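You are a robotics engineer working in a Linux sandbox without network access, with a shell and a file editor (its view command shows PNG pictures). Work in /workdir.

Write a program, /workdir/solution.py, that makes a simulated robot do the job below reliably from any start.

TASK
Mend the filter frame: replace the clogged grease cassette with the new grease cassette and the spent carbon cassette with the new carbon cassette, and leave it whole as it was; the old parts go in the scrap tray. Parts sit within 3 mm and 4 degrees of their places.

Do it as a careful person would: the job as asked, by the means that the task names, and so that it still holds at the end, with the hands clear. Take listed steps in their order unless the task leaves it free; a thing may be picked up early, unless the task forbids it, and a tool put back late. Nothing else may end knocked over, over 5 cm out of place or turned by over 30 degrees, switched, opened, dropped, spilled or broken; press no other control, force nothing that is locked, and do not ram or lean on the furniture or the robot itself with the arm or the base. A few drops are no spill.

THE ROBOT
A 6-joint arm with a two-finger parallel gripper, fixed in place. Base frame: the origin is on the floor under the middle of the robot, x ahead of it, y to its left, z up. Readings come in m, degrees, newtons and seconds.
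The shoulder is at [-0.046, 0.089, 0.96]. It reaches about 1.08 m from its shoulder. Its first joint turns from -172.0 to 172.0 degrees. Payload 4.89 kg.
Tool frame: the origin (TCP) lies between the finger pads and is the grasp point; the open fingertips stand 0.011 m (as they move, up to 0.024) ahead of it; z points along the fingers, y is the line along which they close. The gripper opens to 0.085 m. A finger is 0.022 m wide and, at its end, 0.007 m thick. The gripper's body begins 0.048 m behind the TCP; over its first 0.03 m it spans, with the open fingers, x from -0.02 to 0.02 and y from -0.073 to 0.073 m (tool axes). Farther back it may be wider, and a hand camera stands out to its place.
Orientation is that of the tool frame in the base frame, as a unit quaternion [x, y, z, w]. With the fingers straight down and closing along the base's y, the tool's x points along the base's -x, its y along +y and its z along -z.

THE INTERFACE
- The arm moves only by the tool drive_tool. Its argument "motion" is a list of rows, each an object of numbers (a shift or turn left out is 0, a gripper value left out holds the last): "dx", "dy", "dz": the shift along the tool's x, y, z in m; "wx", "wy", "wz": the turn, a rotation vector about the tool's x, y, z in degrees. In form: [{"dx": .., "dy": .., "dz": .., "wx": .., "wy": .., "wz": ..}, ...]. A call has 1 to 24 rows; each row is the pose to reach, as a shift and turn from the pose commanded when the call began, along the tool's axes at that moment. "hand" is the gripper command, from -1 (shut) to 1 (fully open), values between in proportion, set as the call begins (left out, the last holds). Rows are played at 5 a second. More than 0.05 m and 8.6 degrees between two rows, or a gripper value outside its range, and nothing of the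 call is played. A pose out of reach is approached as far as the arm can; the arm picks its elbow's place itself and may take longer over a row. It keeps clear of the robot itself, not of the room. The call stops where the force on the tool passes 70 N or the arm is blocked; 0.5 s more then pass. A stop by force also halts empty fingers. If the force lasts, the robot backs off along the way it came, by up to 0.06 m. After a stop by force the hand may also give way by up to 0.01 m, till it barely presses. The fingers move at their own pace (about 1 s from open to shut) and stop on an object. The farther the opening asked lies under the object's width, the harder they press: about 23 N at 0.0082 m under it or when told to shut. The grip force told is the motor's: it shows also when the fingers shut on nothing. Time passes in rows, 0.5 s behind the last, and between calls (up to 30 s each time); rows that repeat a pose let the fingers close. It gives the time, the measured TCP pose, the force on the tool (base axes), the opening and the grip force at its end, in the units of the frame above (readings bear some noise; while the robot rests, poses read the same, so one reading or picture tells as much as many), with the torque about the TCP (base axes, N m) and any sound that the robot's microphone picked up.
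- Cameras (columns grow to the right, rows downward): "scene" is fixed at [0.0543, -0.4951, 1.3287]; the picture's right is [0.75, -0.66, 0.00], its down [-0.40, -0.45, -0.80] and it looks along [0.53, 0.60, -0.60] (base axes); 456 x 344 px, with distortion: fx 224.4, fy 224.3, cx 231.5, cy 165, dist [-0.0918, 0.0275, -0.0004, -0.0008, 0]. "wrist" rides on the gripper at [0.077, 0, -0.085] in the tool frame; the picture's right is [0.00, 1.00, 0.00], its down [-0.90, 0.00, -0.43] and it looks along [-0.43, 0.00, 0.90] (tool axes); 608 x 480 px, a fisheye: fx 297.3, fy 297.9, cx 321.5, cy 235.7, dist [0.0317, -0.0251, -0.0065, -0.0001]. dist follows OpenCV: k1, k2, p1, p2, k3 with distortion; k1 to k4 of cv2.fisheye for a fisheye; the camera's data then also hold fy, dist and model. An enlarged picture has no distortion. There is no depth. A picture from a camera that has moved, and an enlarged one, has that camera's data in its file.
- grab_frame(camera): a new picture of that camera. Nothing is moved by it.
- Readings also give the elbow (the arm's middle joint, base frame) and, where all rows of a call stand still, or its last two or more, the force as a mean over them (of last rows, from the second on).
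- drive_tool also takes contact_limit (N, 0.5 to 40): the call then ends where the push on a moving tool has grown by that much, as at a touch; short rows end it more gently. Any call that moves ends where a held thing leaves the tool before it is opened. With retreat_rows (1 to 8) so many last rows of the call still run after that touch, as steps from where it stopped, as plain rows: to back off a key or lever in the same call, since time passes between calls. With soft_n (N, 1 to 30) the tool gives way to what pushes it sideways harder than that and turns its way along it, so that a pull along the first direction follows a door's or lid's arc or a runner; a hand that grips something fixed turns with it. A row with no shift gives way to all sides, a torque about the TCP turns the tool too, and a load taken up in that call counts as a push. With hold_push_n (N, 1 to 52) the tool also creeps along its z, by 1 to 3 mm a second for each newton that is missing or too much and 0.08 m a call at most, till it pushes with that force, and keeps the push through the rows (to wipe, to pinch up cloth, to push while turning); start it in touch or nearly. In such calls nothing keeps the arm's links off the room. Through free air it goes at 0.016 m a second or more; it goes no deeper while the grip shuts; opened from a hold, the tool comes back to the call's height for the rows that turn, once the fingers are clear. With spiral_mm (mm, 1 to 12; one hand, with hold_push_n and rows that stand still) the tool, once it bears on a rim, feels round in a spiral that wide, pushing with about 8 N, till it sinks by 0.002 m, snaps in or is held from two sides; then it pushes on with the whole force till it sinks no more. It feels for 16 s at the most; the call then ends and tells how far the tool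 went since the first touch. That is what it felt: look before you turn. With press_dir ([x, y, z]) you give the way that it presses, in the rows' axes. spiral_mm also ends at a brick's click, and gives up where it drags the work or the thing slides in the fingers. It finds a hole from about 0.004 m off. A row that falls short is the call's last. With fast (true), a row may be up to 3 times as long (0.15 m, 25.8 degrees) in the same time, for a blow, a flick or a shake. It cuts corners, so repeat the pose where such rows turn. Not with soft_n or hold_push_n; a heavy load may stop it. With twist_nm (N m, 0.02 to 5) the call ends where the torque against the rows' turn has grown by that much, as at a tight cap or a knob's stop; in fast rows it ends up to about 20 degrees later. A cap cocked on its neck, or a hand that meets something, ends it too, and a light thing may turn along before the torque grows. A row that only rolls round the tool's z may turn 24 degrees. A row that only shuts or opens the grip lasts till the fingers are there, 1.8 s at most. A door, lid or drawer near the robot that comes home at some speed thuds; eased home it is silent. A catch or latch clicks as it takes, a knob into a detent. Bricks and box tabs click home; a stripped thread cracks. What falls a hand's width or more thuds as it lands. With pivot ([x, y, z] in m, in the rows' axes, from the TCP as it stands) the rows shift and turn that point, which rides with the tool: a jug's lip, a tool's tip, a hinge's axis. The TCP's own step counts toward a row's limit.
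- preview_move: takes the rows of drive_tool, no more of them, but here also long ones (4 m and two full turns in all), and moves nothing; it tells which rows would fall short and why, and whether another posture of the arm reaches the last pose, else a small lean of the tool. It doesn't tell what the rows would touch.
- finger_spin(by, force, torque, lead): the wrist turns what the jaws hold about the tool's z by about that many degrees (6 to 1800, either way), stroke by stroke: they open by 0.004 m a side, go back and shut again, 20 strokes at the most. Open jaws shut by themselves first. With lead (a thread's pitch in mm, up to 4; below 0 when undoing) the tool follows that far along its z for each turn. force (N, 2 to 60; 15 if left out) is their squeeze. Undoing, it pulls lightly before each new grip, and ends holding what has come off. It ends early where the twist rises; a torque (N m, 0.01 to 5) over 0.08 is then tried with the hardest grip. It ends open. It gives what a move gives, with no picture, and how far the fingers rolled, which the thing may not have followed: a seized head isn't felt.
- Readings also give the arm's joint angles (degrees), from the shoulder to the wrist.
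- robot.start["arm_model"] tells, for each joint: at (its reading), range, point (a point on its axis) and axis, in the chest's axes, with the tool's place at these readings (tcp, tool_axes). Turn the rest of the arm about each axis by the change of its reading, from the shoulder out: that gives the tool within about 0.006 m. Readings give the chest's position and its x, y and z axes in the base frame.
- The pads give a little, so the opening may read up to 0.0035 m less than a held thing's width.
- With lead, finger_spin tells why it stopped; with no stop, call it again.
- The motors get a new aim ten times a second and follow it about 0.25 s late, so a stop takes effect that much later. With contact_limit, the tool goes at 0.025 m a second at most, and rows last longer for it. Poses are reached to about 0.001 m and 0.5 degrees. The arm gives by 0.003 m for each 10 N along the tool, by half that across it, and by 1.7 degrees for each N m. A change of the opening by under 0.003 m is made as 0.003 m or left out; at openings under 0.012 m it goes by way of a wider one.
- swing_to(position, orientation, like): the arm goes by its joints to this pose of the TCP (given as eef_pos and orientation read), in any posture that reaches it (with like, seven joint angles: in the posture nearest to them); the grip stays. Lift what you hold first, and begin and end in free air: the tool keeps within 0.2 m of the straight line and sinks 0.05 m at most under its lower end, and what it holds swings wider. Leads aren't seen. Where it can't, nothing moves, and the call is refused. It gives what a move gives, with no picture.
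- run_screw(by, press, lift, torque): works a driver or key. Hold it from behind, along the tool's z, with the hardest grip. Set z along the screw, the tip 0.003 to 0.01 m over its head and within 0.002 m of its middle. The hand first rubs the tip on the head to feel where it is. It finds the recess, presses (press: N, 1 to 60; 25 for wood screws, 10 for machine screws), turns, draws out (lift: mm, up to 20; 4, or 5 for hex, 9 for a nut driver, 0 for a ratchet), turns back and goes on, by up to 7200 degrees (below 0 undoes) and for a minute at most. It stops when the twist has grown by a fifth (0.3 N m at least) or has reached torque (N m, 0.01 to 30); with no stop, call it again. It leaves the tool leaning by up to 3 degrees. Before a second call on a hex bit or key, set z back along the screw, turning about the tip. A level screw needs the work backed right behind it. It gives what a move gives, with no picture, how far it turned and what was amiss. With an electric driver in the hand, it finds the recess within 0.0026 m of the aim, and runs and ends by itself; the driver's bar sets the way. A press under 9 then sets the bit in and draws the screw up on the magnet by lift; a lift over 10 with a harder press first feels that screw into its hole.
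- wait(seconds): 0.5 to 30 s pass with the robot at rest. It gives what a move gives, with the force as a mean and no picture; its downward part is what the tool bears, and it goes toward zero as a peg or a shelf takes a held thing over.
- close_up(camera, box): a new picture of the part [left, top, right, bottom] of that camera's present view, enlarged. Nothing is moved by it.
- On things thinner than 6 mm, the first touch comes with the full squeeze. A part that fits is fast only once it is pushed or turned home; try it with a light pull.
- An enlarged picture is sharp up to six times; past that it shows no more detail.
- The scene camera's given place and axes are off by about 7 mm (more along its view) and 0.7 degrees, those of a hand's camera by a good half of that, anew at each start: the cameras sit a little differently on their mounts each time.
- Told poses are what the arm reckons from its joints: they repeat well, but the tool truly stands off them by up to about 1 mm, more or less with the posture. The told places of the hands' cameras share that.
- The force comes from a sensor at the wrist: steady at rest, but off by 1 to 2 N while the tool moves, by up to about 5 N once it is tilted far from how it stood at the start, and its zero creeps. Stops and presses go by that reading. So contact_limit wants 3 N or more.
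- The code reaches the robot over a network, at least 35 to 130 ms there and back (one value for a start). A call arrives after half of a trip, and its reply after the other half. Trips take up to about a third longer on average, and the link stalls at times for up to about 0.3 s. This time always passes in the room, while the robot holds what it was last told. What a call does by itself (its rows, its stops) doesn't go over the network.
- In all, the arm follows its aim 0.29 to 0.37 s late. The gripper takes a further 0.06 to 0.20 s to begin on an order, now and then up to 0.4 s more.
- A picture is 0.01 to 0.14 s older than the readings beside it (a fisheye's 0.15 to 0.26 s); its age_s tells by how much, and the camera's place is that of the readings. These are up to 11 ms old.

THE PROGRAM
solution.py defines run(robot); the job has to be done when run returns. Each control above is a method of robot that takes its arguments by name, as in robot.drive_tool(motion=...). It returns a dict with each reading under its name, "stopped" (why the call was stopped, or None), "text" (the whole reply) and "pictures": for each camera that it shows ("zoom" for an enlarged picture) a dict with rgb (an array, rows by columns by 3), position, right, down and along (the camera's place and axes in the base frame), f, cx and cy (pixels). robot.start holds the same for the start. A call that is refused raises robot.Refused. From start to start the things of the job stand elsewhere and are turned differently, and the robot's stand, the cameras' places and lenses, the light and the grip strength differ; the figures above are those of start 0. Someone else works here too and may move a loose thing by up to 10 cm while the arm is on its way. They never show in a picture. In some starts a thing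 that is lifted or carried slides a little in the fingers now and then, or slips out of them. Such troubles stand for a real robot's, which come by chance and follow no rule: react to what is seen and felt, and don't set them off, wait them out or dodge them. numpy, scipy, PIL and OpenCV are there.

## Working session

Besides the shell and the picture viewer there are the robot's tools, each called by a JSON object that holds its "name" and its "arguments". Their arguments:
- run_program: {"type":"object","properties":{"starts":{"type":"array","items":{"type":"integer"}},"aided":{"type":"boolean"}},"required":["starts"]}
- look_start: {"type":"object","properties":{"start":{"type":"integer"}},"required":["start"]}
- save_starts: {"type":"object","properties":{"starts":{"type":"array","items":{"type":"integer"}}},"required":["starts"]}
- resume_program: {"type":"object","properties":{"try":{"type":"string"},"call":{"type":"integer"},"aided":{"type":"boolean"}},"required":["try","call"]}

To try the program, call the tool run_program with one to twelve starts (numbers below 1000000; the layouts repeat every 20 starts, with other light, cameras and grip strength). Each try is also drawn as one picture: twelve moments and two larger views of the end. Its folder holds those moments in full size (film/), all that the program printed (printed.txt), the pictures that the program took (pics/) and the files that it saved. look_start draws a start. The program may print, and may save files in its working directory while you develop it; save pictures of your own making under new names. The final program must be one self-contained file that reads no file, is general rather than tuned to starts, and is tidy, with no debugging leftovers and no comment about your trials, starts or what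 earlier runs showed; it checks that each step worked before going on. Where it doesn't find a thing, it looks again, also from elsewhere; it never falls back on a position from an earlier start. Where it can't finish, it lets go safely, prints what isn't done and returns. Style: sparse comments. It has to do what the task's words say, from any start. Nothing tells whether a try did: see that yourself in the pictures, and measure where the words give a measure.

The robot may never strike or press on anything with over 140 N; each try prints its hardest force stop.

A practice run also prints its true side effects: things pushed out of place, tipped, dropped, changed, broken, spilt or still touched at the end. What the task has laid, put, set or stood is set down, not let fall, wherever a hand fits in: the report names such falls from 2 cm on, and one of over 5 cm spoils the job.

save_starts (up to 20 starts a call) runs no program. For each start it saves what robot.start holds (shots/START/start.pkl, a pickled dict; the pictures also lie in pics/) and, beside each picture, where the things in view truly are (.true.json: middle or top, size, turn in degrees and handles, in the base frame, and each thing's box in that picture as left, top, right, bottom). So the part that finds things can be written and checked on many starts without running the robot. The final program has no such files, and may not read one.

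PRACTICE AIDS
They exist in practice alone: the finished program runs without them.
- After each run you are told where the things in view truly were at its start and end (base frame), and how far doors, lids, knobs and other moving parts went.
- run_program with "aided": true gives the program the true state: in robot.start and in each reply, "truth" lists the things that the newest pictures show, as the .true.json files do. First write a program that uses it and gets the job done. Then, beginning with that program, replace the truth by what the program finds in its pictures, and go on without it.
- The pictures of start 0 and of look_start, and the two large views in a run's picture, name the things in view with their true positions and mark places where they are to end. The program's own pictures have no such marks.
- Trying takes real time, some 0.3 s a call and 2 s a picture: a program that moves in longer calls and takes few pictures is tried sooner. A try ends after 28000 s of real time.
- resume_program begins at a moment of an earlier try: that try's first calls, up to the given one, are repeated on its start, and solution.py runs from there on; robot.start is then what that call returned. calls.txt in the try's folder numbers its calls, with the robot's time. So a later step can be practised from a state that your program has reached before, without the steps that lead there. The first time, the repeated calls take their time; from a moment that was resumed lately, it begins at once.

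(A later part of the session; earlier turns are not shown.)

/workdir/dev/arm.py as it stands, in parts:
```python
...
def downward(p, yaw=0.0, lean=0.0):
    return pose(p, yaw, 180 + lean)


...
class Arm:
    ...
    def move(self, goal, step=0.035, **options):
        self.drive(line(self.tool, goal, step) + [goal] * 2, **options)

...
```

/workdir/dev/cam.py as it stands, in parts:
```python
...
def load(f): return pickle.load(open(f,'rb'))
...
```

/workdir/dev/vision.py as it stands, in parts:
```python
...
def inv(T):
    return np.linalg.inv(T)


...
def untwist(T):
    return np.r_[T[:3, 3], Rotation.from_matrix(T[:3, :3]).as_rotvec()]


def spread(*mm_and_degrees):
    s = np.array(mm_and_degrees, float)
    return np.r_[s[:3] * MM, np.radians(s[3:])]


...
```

View /tmp/a.png

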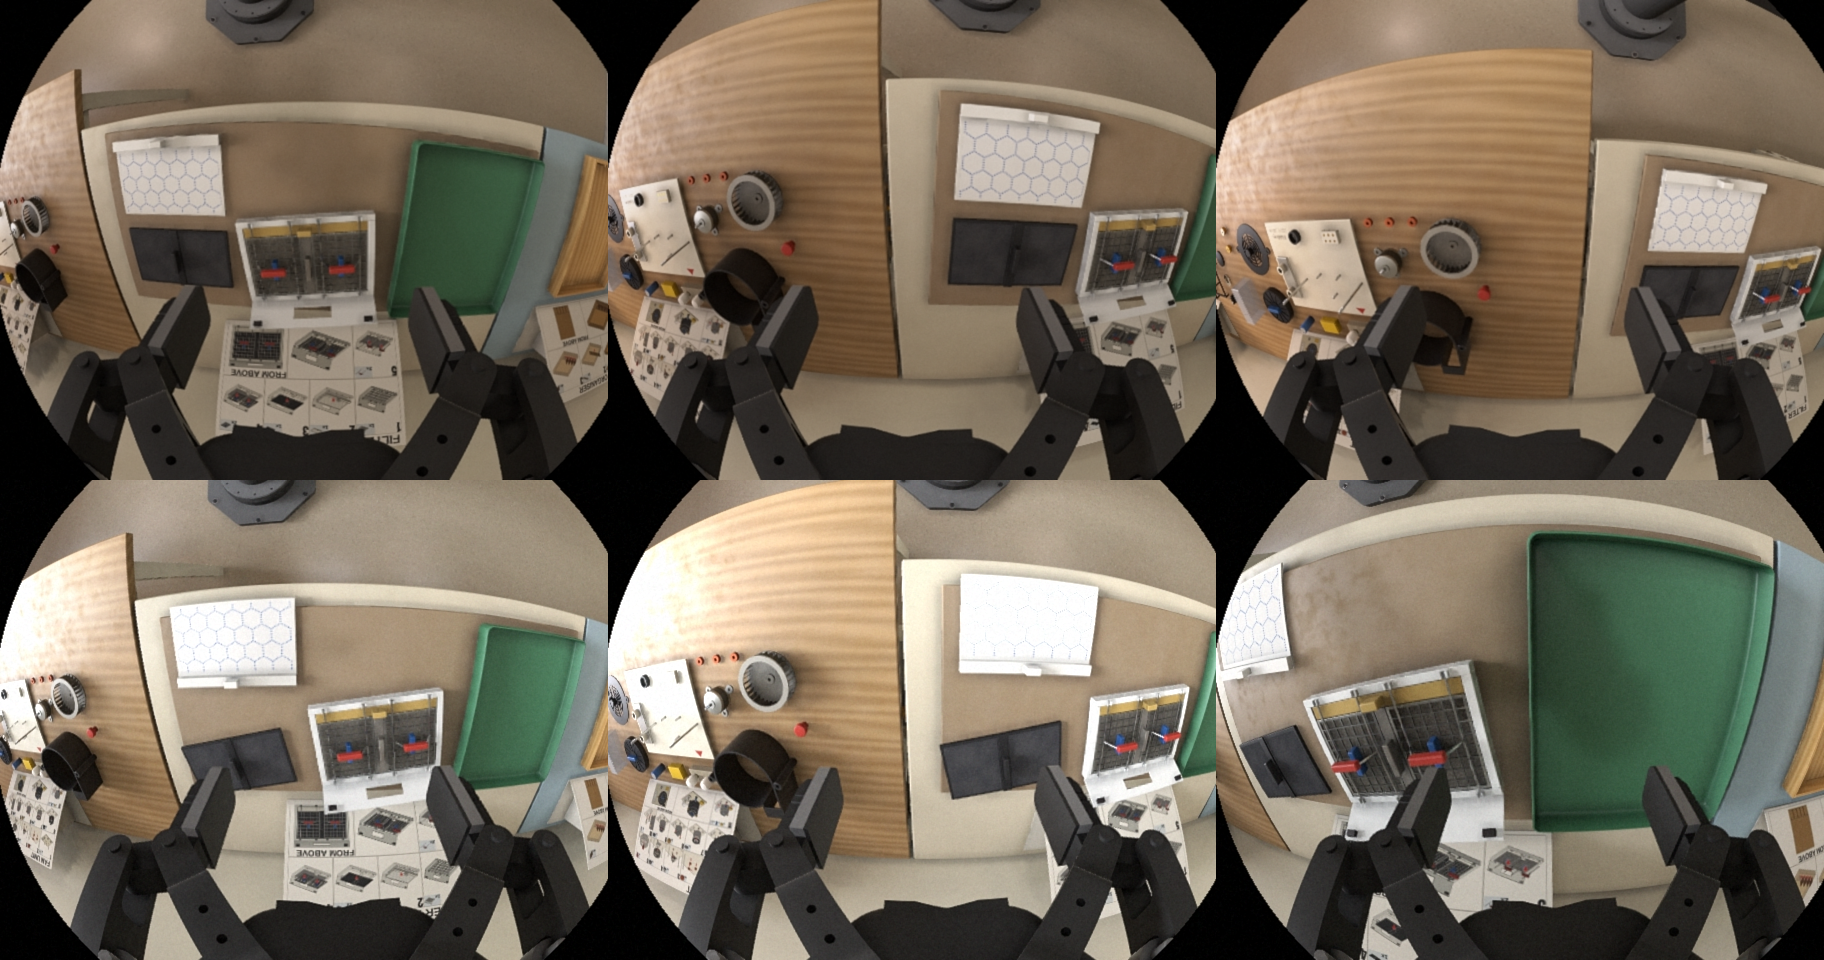

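View /tmp/b.png

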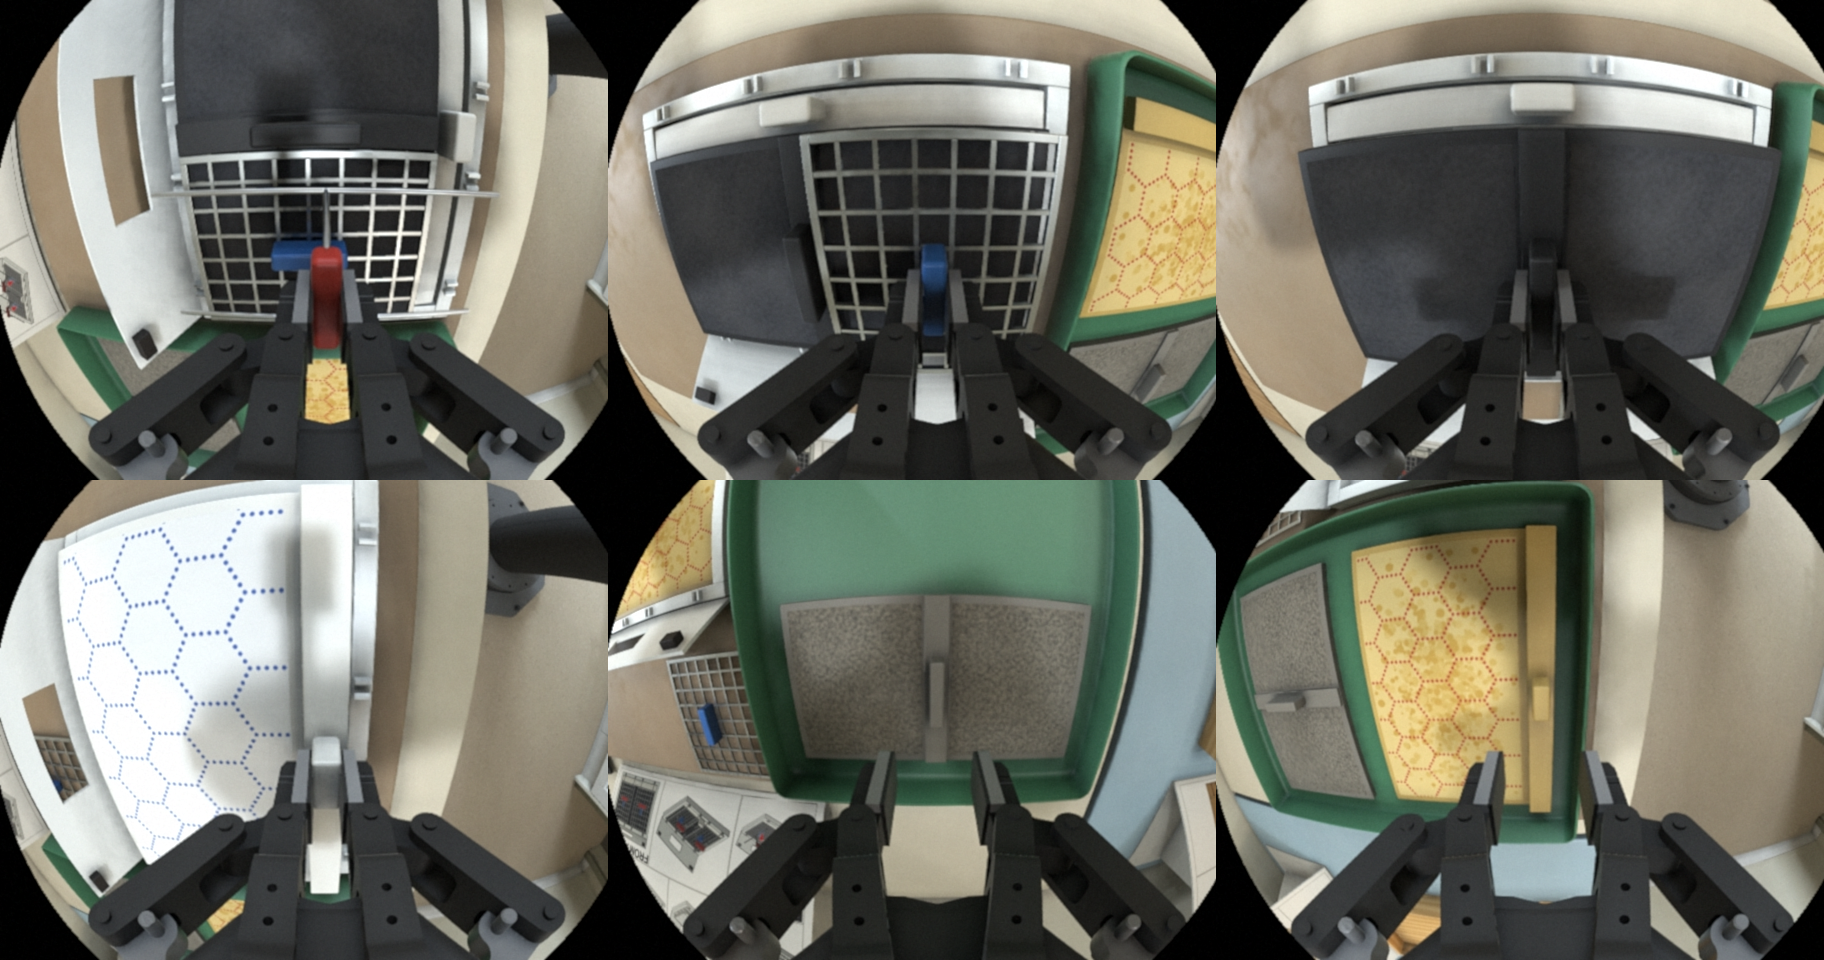

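```bash
cd /workdir; grep -n -i "down\|snap\|pop" runs/006_start17/printed.txt | cut -c1-330 | head -40; tail -5 runs/006_start17/calls.txt | cut -c1-250; python3 - <<'E'
import pickle
d=pickle.load(open('/workdir/runs/006_start17/done_0.pkl','rb'))
for t in d['truth']: print({k:v for k,v in t.items() if k not in('box',)})
print({k:v for k,v in d['pic'].items() if k!='rgb'})
E
```

```text
3:retainer_a lift t 26.0 [0.6084 0.3121 0.848 ] cmd [0.608 0.312 0.848] F [-0.1  0.3 -0.9] T [-0.04, 0.0, 0.0] w 0.012 25.5 None {'heard': 'pop'}
10:retainer_ap down t 38.0 [ 0.4205 -0.3603  0.7848] cmd [ 0.4205 -0.3603  0.7848] F [-0.2  0.2  1.2] T [-0.03, 0.05, 0.0] w 0.0115 25.5 stopped in row 13: the force on the tool changed by as much as was asked; the commanded pose now lies on the row's line, as far along as the tool got 
18:retainer_b lift t 68.5 [0.6073 0.1831 0.8472] cmd [0.608 0.182 0.848] F [ 0.  -0.4 -0.9] T [0.07, 0.01, 0.02] w 0.0115 25.7 None {'heard': 'pop'}
25:retainer_bp down t 78.5 [ 0.4208 -0.48    0.7885] cmd [ 0.4208 -0.48    0.7885] F [-0.2  0.   0.5] T [-0.02, -0.04, 0.0] w 0.012 25.8 stopped in row 12: the force on the tool changed by as much as was asked; the commanded pose now lies on the row's line, as far along as the tool got 
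40:grid_ap down t 116.9 [0.8181 0.321  0.7817] cmd [0.8181 0.321  0.7817] F [0.2 0.2 0.5] T [0.0, -0.02, -0.01] w 0.0101 25.6 stopped in row 13: the force on the tool changed by as much as was asked; the commanded pose now lies on the row's line, as far along as the tool got 
55:grid_bp down t 139.8 [ 0.4225 -0.6209  0.7795] cmd [ 0.4225 -0.6209  0.7795] F [-0.3  0.3  0.9] T [0.01, -0.02, 0.01] w 0.0101 25.6 stopped in row 10: the force on the tool changed by as much as was asked; the commanded pose now lies on the row's line, as far along as the tool got 
70:carbon_op down t 196.6 [0.7801 0.5466 0.7981] cmd [0.7801 0.5466 0.7981] F [ 0.3  0.  -0.6] T [0.0, -0.01, 0.05] w 0.0101 25.6 stopped in row 12: the force on the tool changed by as much as was asked; the commanded pose now lies on the row's line, as far along as the tool got 
85:grease_op down t 235.9 [0.5347 0.5442 0.8048] cmd [0.5347 0.5442 0.8048] F [0.3 0.8 0. ] T [-0.01, -0.01, 0.04] w 0.012 26.1 stopped in row 11: the force on the tool changed by as much as was asked; the commanded pose now lies on the row's line, as far along as the tool got 
100:grease_np down t 290.1 [0.5385 0.2467 0.8115] cmd [0.5385 0.2467 0.8115] F [-0.3  0.1  0.7] T [-0.12, -0.17, 0.02] w 0.0124 25.6 stopped in row 9: the force on the tool changed by as much as was asked; the commanded pose now lies on the row's line, as far along as the tool got 
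115:carbon_np down t 347.2 [0.6189 0.2472 0.8156] cmd [0.6189 0.2472 0.8156] F [ 0.1  0.2 -0.7] T [-0.05, 0.0, 0.01] w 0.0101 26.1 stopped in row 6: the force on the tool changed by as much as was asked; the commanded pose now lies on the row's line, as far along as the tool got 
130:grid_a2p down t 381.2 [0.6177 0.312  0.817 ] cmd [0.6177 0.312  0.817 ] F [0.3 0.6 0.8] T [-0.1, 0.03, 0.02] w 0.0101 26.0 stopped in row 6: the force on the tool changed by as much as was asked; the commanded pose now lies on the row's line, as far along as the tool got 
145:grid_b2p down t 408.2 [0.6187 0.182  0.8075] cmd [0.6187 0.182  0.8075] F [0.7 0.5 0.6] T [-0.07, 0.05, 0.02] w 0.0 15.8 stopped in row 10: the force on the tool changed by as much as was asked; the commanded pose now lies on the row's line, as far along as the tool got 
160:retainer_a2p down t 432.3 [0.6096 0.3127 0.8286] cmd [0.6096 0.3127 0.8286] F [-0.9  0.3  3.8] T [0.01, -0.23, -0.01] w 0.0115 25.9 stopped in row 13: the force on the tool changed by as much as was asked; the commanded pose now lies on the row's line, as far along as the tool got 
175:retainer_b2p down t 460.0 [0.6073 0.1817 0.8129] cmd [0.608 0.182 0.806] F [-5.6 -0.4 19.6] T [-0.01, -0.21, -0.08] w 0.0124 25.4 None 
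327 477.0 s drive_tool
328 478.6 s drive_tool
329 478.7 s grab_frame
330 482.2 s drive_tool
331 482.3 s grab_frame
{'name': 'filter frame', 'centre': [0.624, 0.247, 0.792], 'size': [0.266, 0.218, 0.079], 'yaw': -90.0, 'tilt': 0, 'foot_top_z': [0.752, 0.831]}
{'name': 'new grease cassette', 'centre': [0.609, 0.247, 0.784], 'size': [0.24, 0.16, 0.038], 'yaw': -90.0, 'tilt': 6, 'foot_top_z': [0.756, 0.812]}
{'name': 'new carbon cassette', 'centre': [0.619, 0.247, 0.786], 'size': [0.24, 0.138, 0.031], 'yaw': -90.0, 'tilt': 6, 'foot_top_z': [0.763, 0.81]}
{'name': 'backing grid', 'centre': [0.63, 0.311, 0.791], 'size': [0.11, 0.138, 0.021], 'yaw': -90.0, 'tilt': 6, 'foot_top_z': [0.772, 0.809]}
{'name': 'backing grid', 'centre': [0.38, -0.686, 0.75], 'size': [0.11, 0.138, 0.021], 'yaw': -90.0, 'tilt': 0, 'foot_top_z': [0.74, 0.761]}
{'name': 'wire retainer', 'centre': [0.62, 0.311, 0.804], 'size': [0.08, 0.184, 0.043], 'yaw': -90.0, 'tilt': 6, 'foot_top_z': [0.772, 0.835]}
{'name': 'wire retainer', 'centre': [0.609, 0.182, 0.801], 'size': [0.08, 0.184, 0.043], 'yaw': -90.0, 'tilt': 4, 'foot_top_z': [0.773, 0.83]}
{'name': 'clogged grease cassette', 'centre': [0.605, 0.545, 0.775], 'size': [0.24, 0.16, 0.038], 'yaw': -90.0, 'tilt': 0, 'foot_top_z': [0.756, 0.794]}
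{'name': 'spent carbon cassette', 'centre': [0.784, 0.546, 0.771], 'size': [0.24, 0.138, 0.031], 'yaw': -90.0, 'tilt': 0, 'foot_top_z': [0.756, 0.787]}
{'name': 'scrap', 'top': [0.692, 0.544, 0.756], 'size': [0.284, 0.374], 'yaw': -90.0}
{'name': 'brown work board', 'centre': [0.692, 0.239, 0.746], 'size': [0.92, 0.41, 0.012], 'yaw': -90.0, 'tilt': 0, 'foot_top_z': [0.74, 0.752]}
{'name': 'scrap tray', 'centre': [0.692, 0.544, 0.772], 'size': [0.29, 0.38, 0.04], 'yaw': -90.0, 'tilt': 0, 'foot_top_z': [0.752, 0.792]}
{'name': 'leaflet', 'centre': [1.013, 0.216, 0.873], 'size': [0.42, 0.193, 0.265], 'yaw': -91.0, 'tilt': 0, 'foot_top_z': [0.74, 1.005]}
{'position': array([0.5748, 0.2465, 0.9893]), 'right': array([4.e-03, 1.e+00, 9.e-04]), 'down': array([ 1.    , -0.004 , -0.0072]), 'along': array([-7.2e-03,  9.0e-04, -1.0e+00]), 'f': 297.3, 'cx': 321.5, 'cy': 235.7, 'fy': 297.9, 'dist': array([ 0.0317, -0.0251, -0.0065, -0.0001]), 'model': 'fisheye', 'age_s': 0.193}
```

```bash
cd /workdir; cat dev/t4.py; cat dev/t5.py; cat dev/t6.py; cat dev/t2.py; ls shots | head -30
```

```text
from tools import *
import time
CELL=0.003
def blur(a,s): return cv2.GaussianBlur(a,(0,0),s)
def free_table(views, xs, ys, z):
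    plain, grain = True, []
    for view in views:
        image, shows = view.plan(xs, ys, z)
        image = np.log(image.clip(0) + 10)
        steep = np.hypot(*np.gradient(blur(image, 1.0), axis=(0, 1))).max(-1)
        plain &= shows & (steep < 0.085)
        grain.append(blur(image.mean(-1), 1.0) - blur(image.mean(-1), 3.0))
    a, b = (g.clip(-0.03,0.03) for g in grain)
    ncc = blur(a * b, 6) / np.sqrt(blur(a * a, 6) * blur(b * b, 6) + 1e-10)
    return plain, ncc, image, steep
ims=[]
for s in range(12):
    m=np.eye(4)
    vs=[loadview(f'/workdir/runs/007_start{s}/{n}.pkl',m) for n in('s2','s3')]
    y=vs[0].tool[1,3]
    xs,ys=np.arange(0.15,0.95,CELL),np.arange(y-0.3,y+0.3,CELL)
    plain,ncc,image,steep=free_table(vs,xs,ys,0.740)
    im=(np.exp(image)-10).clip(0,255)[:,:,::-1]
    im2=np.dstack([plain*255.,(ncc>0.6)*255.,ncc.clip(0,1)*0])
    im[plain&(ncc>0.6)]*=[0.6,1,0.6]
    ims.append(np.hstack([im,im2]))
    good=(slice(90,130),slice(60,110))
    print(s,np.percentile(steep[good],[50,99,100]).round(3),np.percentile(ncc[good],[0,5,50]).round(2))
cv2.imwrite('/tmp/a.png',np.vstack([np.hstack(ims[i:i+4]) for i in (0,4,8)]))
from tools import *
ims=[]
for s in (1,2,6,9):
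    m=np.eye(4)
    v=loadview(f'/workdir/runs/007_start{s}/t0.pkl',m)
    t=[x for x in v.truth if x['name']=='scrap'][0]
    T=pose((*t['top'][:2],0.752),t['yaw']+90)
    T2,q=fit([v],SH['T'],T,[],spread(3,3,5,.3,.3,1)); print(fmt(T),fmt(T2),q)
    ims.append(draw(v,[(SH['T'],T2)])[60:800,350:1216])
cv2.imwrite('/tmp/a.png',np.vstack([np.hstack(ims[i:i+2]) for i in (0,2)]))
from tools import *
mount,F=pickle.load(open('cal17.pkl','rb'))
ims=[]
for f,w in(('006_start17/ng_0',0.085),('006_start17/grease_np_put',0.034),('006_start17/grease_np_over',0.0115)):
    v=loadview(f'/workdir/runs/{f}.pkl',mount)
    a,b=np.meshgrid(np.linspace(-1.1,1.1,900),np.linspace(-.9,.9,800))
    t=np.hypot(a,b); P=apply(v.camera,0.5*np.stack([a/t*np.sin(t),b/t*np.sin(t),np.cos(t)],-1))
    uv,ins=v.project(P); h=v.hidden(P,[v.hand])
    im=np.asarray(v.pic['rgb'])[:,:,::-1].copy(); m=np.zeros(im.shape[:2],np.uint8)
    k=ins&h; m[uv[k][:,1].round().astype(int),uv[k][:,0].round().astype(int)]=1
    cs,_=cv2.findContours(m,cv2.RETR_LIST,cv2.CHAIN_APPROX_NONE); cv2.drawContours(im,cs,-1,(0,0,255),1)
    ims.append(im[200:]); print(v.hand[0].solids[0][1:])
cv2.imwrite('/tmp/a.png',np.hstack(ims))
from tools import *
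import time
R='/workdir/runs/006_start17/'
mount=np.eye(4)
F=pose((0.607,0.246,0.752),0)
vs=[loadview(R+f'empty_{k}.pkl',mount) for k in range(4)]
F,q=fit(vs[:1],SH['F'],F,[],spread(3,3,6,.3,.3,1.5)); print(fmt(F),q)
F[:3,:3]=pose(yaw=yaw_of(F))[:3,:3]
t=time.time()
F,=calibrate(vs,[(SH['F'],F)]); print(fmt(F),untwist(mount)*[1e3,1e3,1e3,57.3,57.3,57.3],time.time()-t)
F,=calibrate(vs,[(SH['F'],F)]); print(fmt(F),untwist(mount)*[1e3,1e3,1e3,57.3,57.3,57.3],time.time()-t)
for v in vs:
    T,q=fit([v],SH['F'],F,[],spread(3,3,3,.3,.3,1.5)); print(fmt(T),q)
pickle.dump((mount,F),open('cal17.pkl','wb'))
print(vs[0].pic['position'],vs[0].pic['right'],vs[0].pic['along'])
GR=dict(E=(-70,0,43,90),C=(0,0,37,0),G=(0,0,29,0),R=(0,0,44.5,90))
SEAT=dict(E=[(0,0,4)],C=[(10,0,9)],G=[(10,65,17),(10,-65,17)],R=[(0,65,21.5),(0,-65,21.5)])
seated=[]
ims=[]
for n,k,i in (('grease_np','E',0),('carbon_np','C',0),('grid_a2p','G',0),('grid_b2p','G',1),('retainer_a2p','R',0),('retainer_b2p','R',1)):
    v=loadview(R+n+'_over.pkl',mount)
    g=GR[k]
    G=pose(np.array(g[:3])*MM,g[3])@pose(pitch=180)
    T0=v.tool@inv(G)
    t=time.time()
    T,q=fit([v],SH[k],T0,[],spread(3,0.7,5,1,4,1),anchor=v.tool)
    F2,qf=fit([v],SH['F'],F,[(SH[k],T)]+seated,spread(1,1,1,.2,.2,.5))
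    print(n,fmt(T0),'->',fmt(T),'q %.2f'%q,'| frame',fmt(F2),'q %.2f'%qf,'%.2f'%(time.time()-t))
    for x in v.truth:
        if x['name'].split()[-1] in('cassette','grid','retainer','frame') and abs(x['centre'][1]-T[1,3])<0.02: print('     ',x['name'],x['centre'],x.get('yaw'),x.get('tilt'),x.get('foot_top_z'))
    ims.append(draw(v,[(SH[k],T),(SH['F'],F2)]+seated))
    seated.append((SH[k],F@pose(np.array(SEAT[k][i])*MM)))
cv2.imwrite('/tmp/a.png',cv2.resize(np.vstack([np.hstack(ims[i:i+2]) for i in (0,2,4)]),None,fx=.8,fy=.8,interpolation=cv2.INTER_AREA))
0
1
10
11
12
13
14
15
16
17
18
19
2
3
4
5
6
7
8
9
```

```bash
cd /workdir; grep -n "preview" -r dev/*.py | head; grep -rn -i "reach\|short" runs/*/printed.txt | cut -c1-420 | head -12; python3 - <<'E'
import pickle,numpy as np
for s in (0,1,5,8,13):
    d=pickle.load(open(f'/workdir/shots/{s}/start.pkl','rb'))
    if s==0: print(d.keys()); print(d['arm_model'])
    print(s,d['chest position'],d['eef_pos'],d['joint angles'], d['arm_model']['joints'][0] if 'joints' in d['arm_model'] else '')
E
```

```text
dict_keys(['stopped', 'text', 't', 'eef_pos', 'orientation', 'force', 'wrist_torque', 'width', 'gripper_force', 'joint angles', 'elbow', 'chest position', 'chest axes', 'pictures', 'arm_model'])
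{'at': [49.98, 10.69, 0.0, 91.25, 101.91, 90.02, 49.9], 'range': [[-170.0, 170.0], [-95.0, 112.0], [0.0, 0.0], [2.0, 164.0], [-66.0, 273.0], [-170.0, 170.0], [-175.0, 175.0]], 'point': [[0.06, 0.0, 0.0], [-0.0457, 0.0887, 0.0], [-0.0457, 0.0887, 0.0], [0.1053, 0.0649, 0.4176], [0.3519, 0.3586, 0.3366], [0.2547, 0.4403, 0.3366], [0.319, 0.5168, 0.2365]], 'axis': [[0.0, 0.0, 1.0], [-0.7659, 0.643, 0.0], [0.0, 0.0, 0.0], [-0.7659, 0.643, 0.0], [0.7659, -0.643, 0.0], [-0.643, -0.7659, 0.0004], [0.0, -0.0005, -1.0]], 'slides': [False, False, False, False, False, False, False], 'tcp': [0.319, 0.5167, 0.0945], 'tool_axes': [[-1.0, -0.0015, 0.0], [-0.0015, 1.0, -0.0005], [0.0, -0.0005, -1.0]]}
0 [0.0001, -0.0001, 0.9599] [0.3191, 0.5165, 1.0546] [50.0, 10.7, 0.0, 91.2, 101.9, 90.0, 49.9] 
1 [-0.0, -0.0002, 0.96] [0.3658, 0.4447, 1.0071] [41.1, 7.3, 0.0, 102.5, 109.7, 90.0, 41.0] 
5 [-0.0, 0.0001, 0.9602] [0.5555, 0.1194, 1.0448] [-1.7, 1.6, 0.0, 102.8, 104.5, 90.1, -1.6] 
8 [-0.0001, -0.0001, 0.9601] [0.2415, 0.4275, 1.1012] [50.2, -6.2, 0.0, 101.9, 95.8, 90.0, 50.2] 
13 [-0.0, 0.0001, 0.96] [0.4029, 0.2629, 1.0436] [19.4, -9.5, 0.0, 113.3, 103.8, 90.0, 19.4] 
```

```bash
cd /workdir; cat > dev/s3.py <<'E'

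def run(robot):
    arm = Arm(robot)
    arm.move(downward((0.62, 0.25, 0.98), 3), hand=-0.2)
    def rows(ps): return [dict(zip(('dx', 'dy', 'dz', 'wx', 'wy', 'wz'), (untwist(inv(arm.tool) @ T) / spread(1e3, 1e3, 1e3, 1, 1, 1)).tolist())) for T in ps]
    for ps in ([downward((0.8, 0.3, 0.88), 0), downward((0.8, 0.3, 0.79), -90)], [downward((0.72, 0.69, 0.88), -90)], [downward((0.72, 0.69, 0.88), -90, 20)]):
        r = robot.preview_move(motion=rows(ps))
        print({k: v for k, v in r.items() if k != 'pictures'})
    arm.move(downward((0.72, 0.69, 0.95), 0))
    print(arm.tool[:3, 3], arm.stopped)
    r = robot.drive_tool(motion=[{'dx': 0.04}, {'dx': 0.08}, {'dx': 0.12}, {'dx': 0.12}, {'dx': 0.12}])
    print(r['text'])
E
cat dev/vision.py dev/arm.py dev/s3.py > solution.py
```

```text
(no output)
```

{"name": "run_program", "arguments": {"starts": [1], "aided": true}}

```text
start 1: the program ran to its end; ended at 8 s after 6 calls; force stops 0; side effects: none; picture: runs/010_start1/film.png
truly, at the start (base frame, m): filter frame middle [0.689, 0.312, 0.792], turned -94.0 degrees; new grease cassette middle [0.59, 0.021, 0.771], turned -90.0 degrees; new carbon cassette middle [0.773, 0.022, 0.767], turned -90.0 degrees; backing grid middle [0.688, 0.377, 0.779], turned -94.0 degrees; backing grid middle [0.678, 0.248, 0.779], turned -94.0 degrees; wire retainer middle [0.678, 0.378, 0.795], turned -94.0 degrees; wire retainer middle [0.668, 0.248, 0.795], turned -94.0 degrees; clogged grease cassette middle [0.673, 0.313, 0.775], turned -94.0 degrees; spent carbon cassette middle [0.683, 0.312, 0.776], turned -94.0 degrees; scrap top [0.692, 0.632, 0.756], turned -90.0 degrees; brown work board middle [0.694, 0.327, 0.746], turned -90.0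 degrees
truly, at the end (base frame, m): filter frame middle [0.689, 0.312, 0.792], turned -94.0 degrees; new grease cassette middle [0.59, 0.021, 0.771], turned -90.0 degrees; new carbon cassette middle [0.773, 0.022, 0.767], turned -90.0 degrees; backing grid middle [0.688, 0.377, 0.779], turned -94.0 degrees; backing grid middle [0.678, 0.248, 0.779], turned -94.0 degrees; wire retainer middle [0.678, 0.378, 0.795], turned -94.0 degrees; wire retainer middle [0.668, 0.248, 0.795], turned -94.0 degrees; clogged grease cassette middle [0.673, 0.313, 0.775], turned -94.0 degrees; spent carbon cassette middle [0.683, 0.312, 0.776], turned -94.0 degrees; scrap top [0.692, 0.632, 0.756], turned -90.0 degrees; scrap tray middle [0.692, 0.632, 0.772], turned -90.0 degrees; brown work board middle [0.694, 0.327, 0.746], turned -90.0 degrees
72], 'size': [0.29, 0.38, 0.04], 'yaw': -90.0, 'tilt': 0, 'foot_top_z': [0.752, 0.792]}]}
{'stopped': None, 'text': 'every row is in reach', 'every row is in reach': '', 'truth': [{'name': 'filter frame', 'centre': [0.689, 0.312, 0.792], 'size': [0.266, 0.218, 0.079], 'yaw': -94.0, 'tilt': 0, 'foot_top_z': [0.752, 0.831]}, {'name': 'new grease cassette', 'centre': [0.59, 0.021, 0.771], 'size': [0.24, 0.16, 0.038], 'yaw': -90.0, 'tilt': 0, 'foot_top_z': [0.752, 0.79]}, {'name': 'new carbon cassette', 'centre': [0.773, 0.022, 0.767], 'size': [0.24, 0.138, 0.031], 'yaw': -90.0, 'tilt': 0, 'foot_top_z': [0.752, 0.783]}, {'name': 'backing grid', 'centre': [0.688, 0.377, 0.779], 'size': [0.11, 0.138, 0.021], 'yaw': -94.0, 'tilt': 0, 'foot_top_z': [0.769, 0.79]}, {'name': 'backing grid', 'centre': [0.678, 0.248, 0.779], 'size': [0.11, 0.138, 0.021], 'yaw': -94.0, 'tilt': 0, 'foot_top_z': [0.769, 0.79]}, {'name': 'wire retainer', 'centre': [0.678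, 0.378, 0.795], 'size': [0.08, 0.184, 0.043], 'yaw': -94.0, 'tilt': 0, 'foot_top_z': [0.773, 0.816]}, {'name': 'wire retainer', 'centre': [0.668, 0.248, 0.795], 'size': [0.08, 0.184, 0.043], 'yaw': -94.0, 'tilt': 0, 'foot_top_z': [0.773, 0.816]}, {'name': 'clogged grease cassette', 'centre': [0.673, 0.313, 0.775], 'size': [0.24, 0.16, 0.038], 'yaw': -94.0, 'tilt': 0, 'foot_top_z': [0.756, 0.794]}, {'name': 'spent carbon cassette', 'centre': [0.683, 0.312, 0.776], 'size': [0.24, 0.138, 0.031], 'yaw': -94.0, 'tilt': 0, 'foot_top_z': [0.761, 0.792]}, {'name': 'scrap', 'top': [0.692, 0.632, 0.756], 'size': [0.284, 0.374], 'yaw': -90.0}, {'name': 'brown work board', 'centre': [0.694, 0.327, 0.746], 'size': [0.92, 0.41, 0.012], 'yaw': -90.0, 'tilt': 0, 'foot_top_z': [0.74, 0.752]}, {'name': 'leaflet', 'centre': [1.015, 0.336, 0.873], 'size': [0.42, 0.193, 0.265], 'yaw': -89.0, 'tilt': 0, 'foot_top_z': [0.74, 1.005]}, {'name': 'scrap tray', 'centre': [0.692, 0.632, 0.772], 'size': [0.29, 0.38, 0.04], 'yaw': -90.0, 'tilt': 0, 'foot_top_z': [0.752, 0.792]}]}
[0.7036 0.6185 0.9539] None
t: 8.4
eef_pos: [0.5844, 0.6179, 0.9541]
orientation: [-0.002, 1.0, 0.001, 0.003]
force: [0.4, 0.1, 0.0]
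mean force: [0.02, 0.17, -0.29]
wrist_torque: [-0.03, 0.06, 0.01]
width: 0.0337
gripper_force: 0.1
joint angles: [40.2, 46.8, 0.0, 51.3, 98.5, 90.2, 40.0]
elbow: [0.2919, 0.2052, 1.2511]
joints allow a turn about the tool's z of: [130.0, -210.0]
chest position: [-0.0, -0.0002, 0.96]
chest axes: [[1.0, 0.0, 0.0], [0.0, 1.0, 0.0], [0.0, 0.0, 1.0]]
```

```bash
cd /workdir; cut -c1-520 runs/010_start1/printed.txt | head -4
```

```text
{'stopped': None, 'text': 'every row is in reach', 'every row is in reach': '', 'truth': [{'name': 'filter frame', 'centre': [0.689, 0.312, 0.792], 'size': [0.266, 0.218, 0.079], 'yaw': -94.0, 'tilt': 0, 'foot_top_z': [0.752, 0.831]}, {'name': 'new grease cassette', 'centre': [0.59, 0.021, 0.771], 'size': [0.24, 0.16, 0.038], 'yaw': -90.0, 'tilt': 0, 'foot_top_z': [0.752, 0.79]}, {'name': 'new carbon cassette', 'centre': [0.773, 0.022, 0.767], 'size': [0.24, 0.138, 0.031], 'yaw': -90.0, 'tilt': 0, 'foot_top_z': [0.
{'stopped': None, 'text': 'would fall short: row 1 (row 1: joint 3 at its end (1 is at the shoulder); short by 0.054 m and 10.0 degrees; no clear posture reaches the last pose from here; it does with the tool turned by [21.0, -21.0, 0.0] degrees about the base axes)', 'would fall short': 'row 1 (row 1: joint 3 at its end (1 is at the shoulder); short by 0.054 m and 10.0 degrees; no clear posture reaches the last pose from here; it does with the tool turned by [21.0, -21.0, 0.0] degrees about the base axes)', 'truth
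{'stopped': None, 'text': 'every row is in reach', 'every row is in reach': '', 'truth': [{'name': 'filter frame', 'centre': [0.689, 0.312, 0.792], 'size': [0.266, 0.218, 0.079], 'yaw': -94.0, 'tilt': 0, 'foot_top_z': [0.752, 0.831]}, {'name': 'new grease cassette', 'centre': [0.59, 0.021, 0.771], 'size': [0.24, 0.16, 0.038], 'yaw': -90.0, 'tilt': 0, 'foot_top_z': [0.752, 0.79]}, {'name': 'new carbon cassette', 'centre': [0.773, 0.022, 0.767], 'size': [0.24, 0.138, 0.031], 'yaw': -90.0, 'tilt': 0, 'foot_top_z': [0.
[0.7036 0.6185 0.9539] None
```

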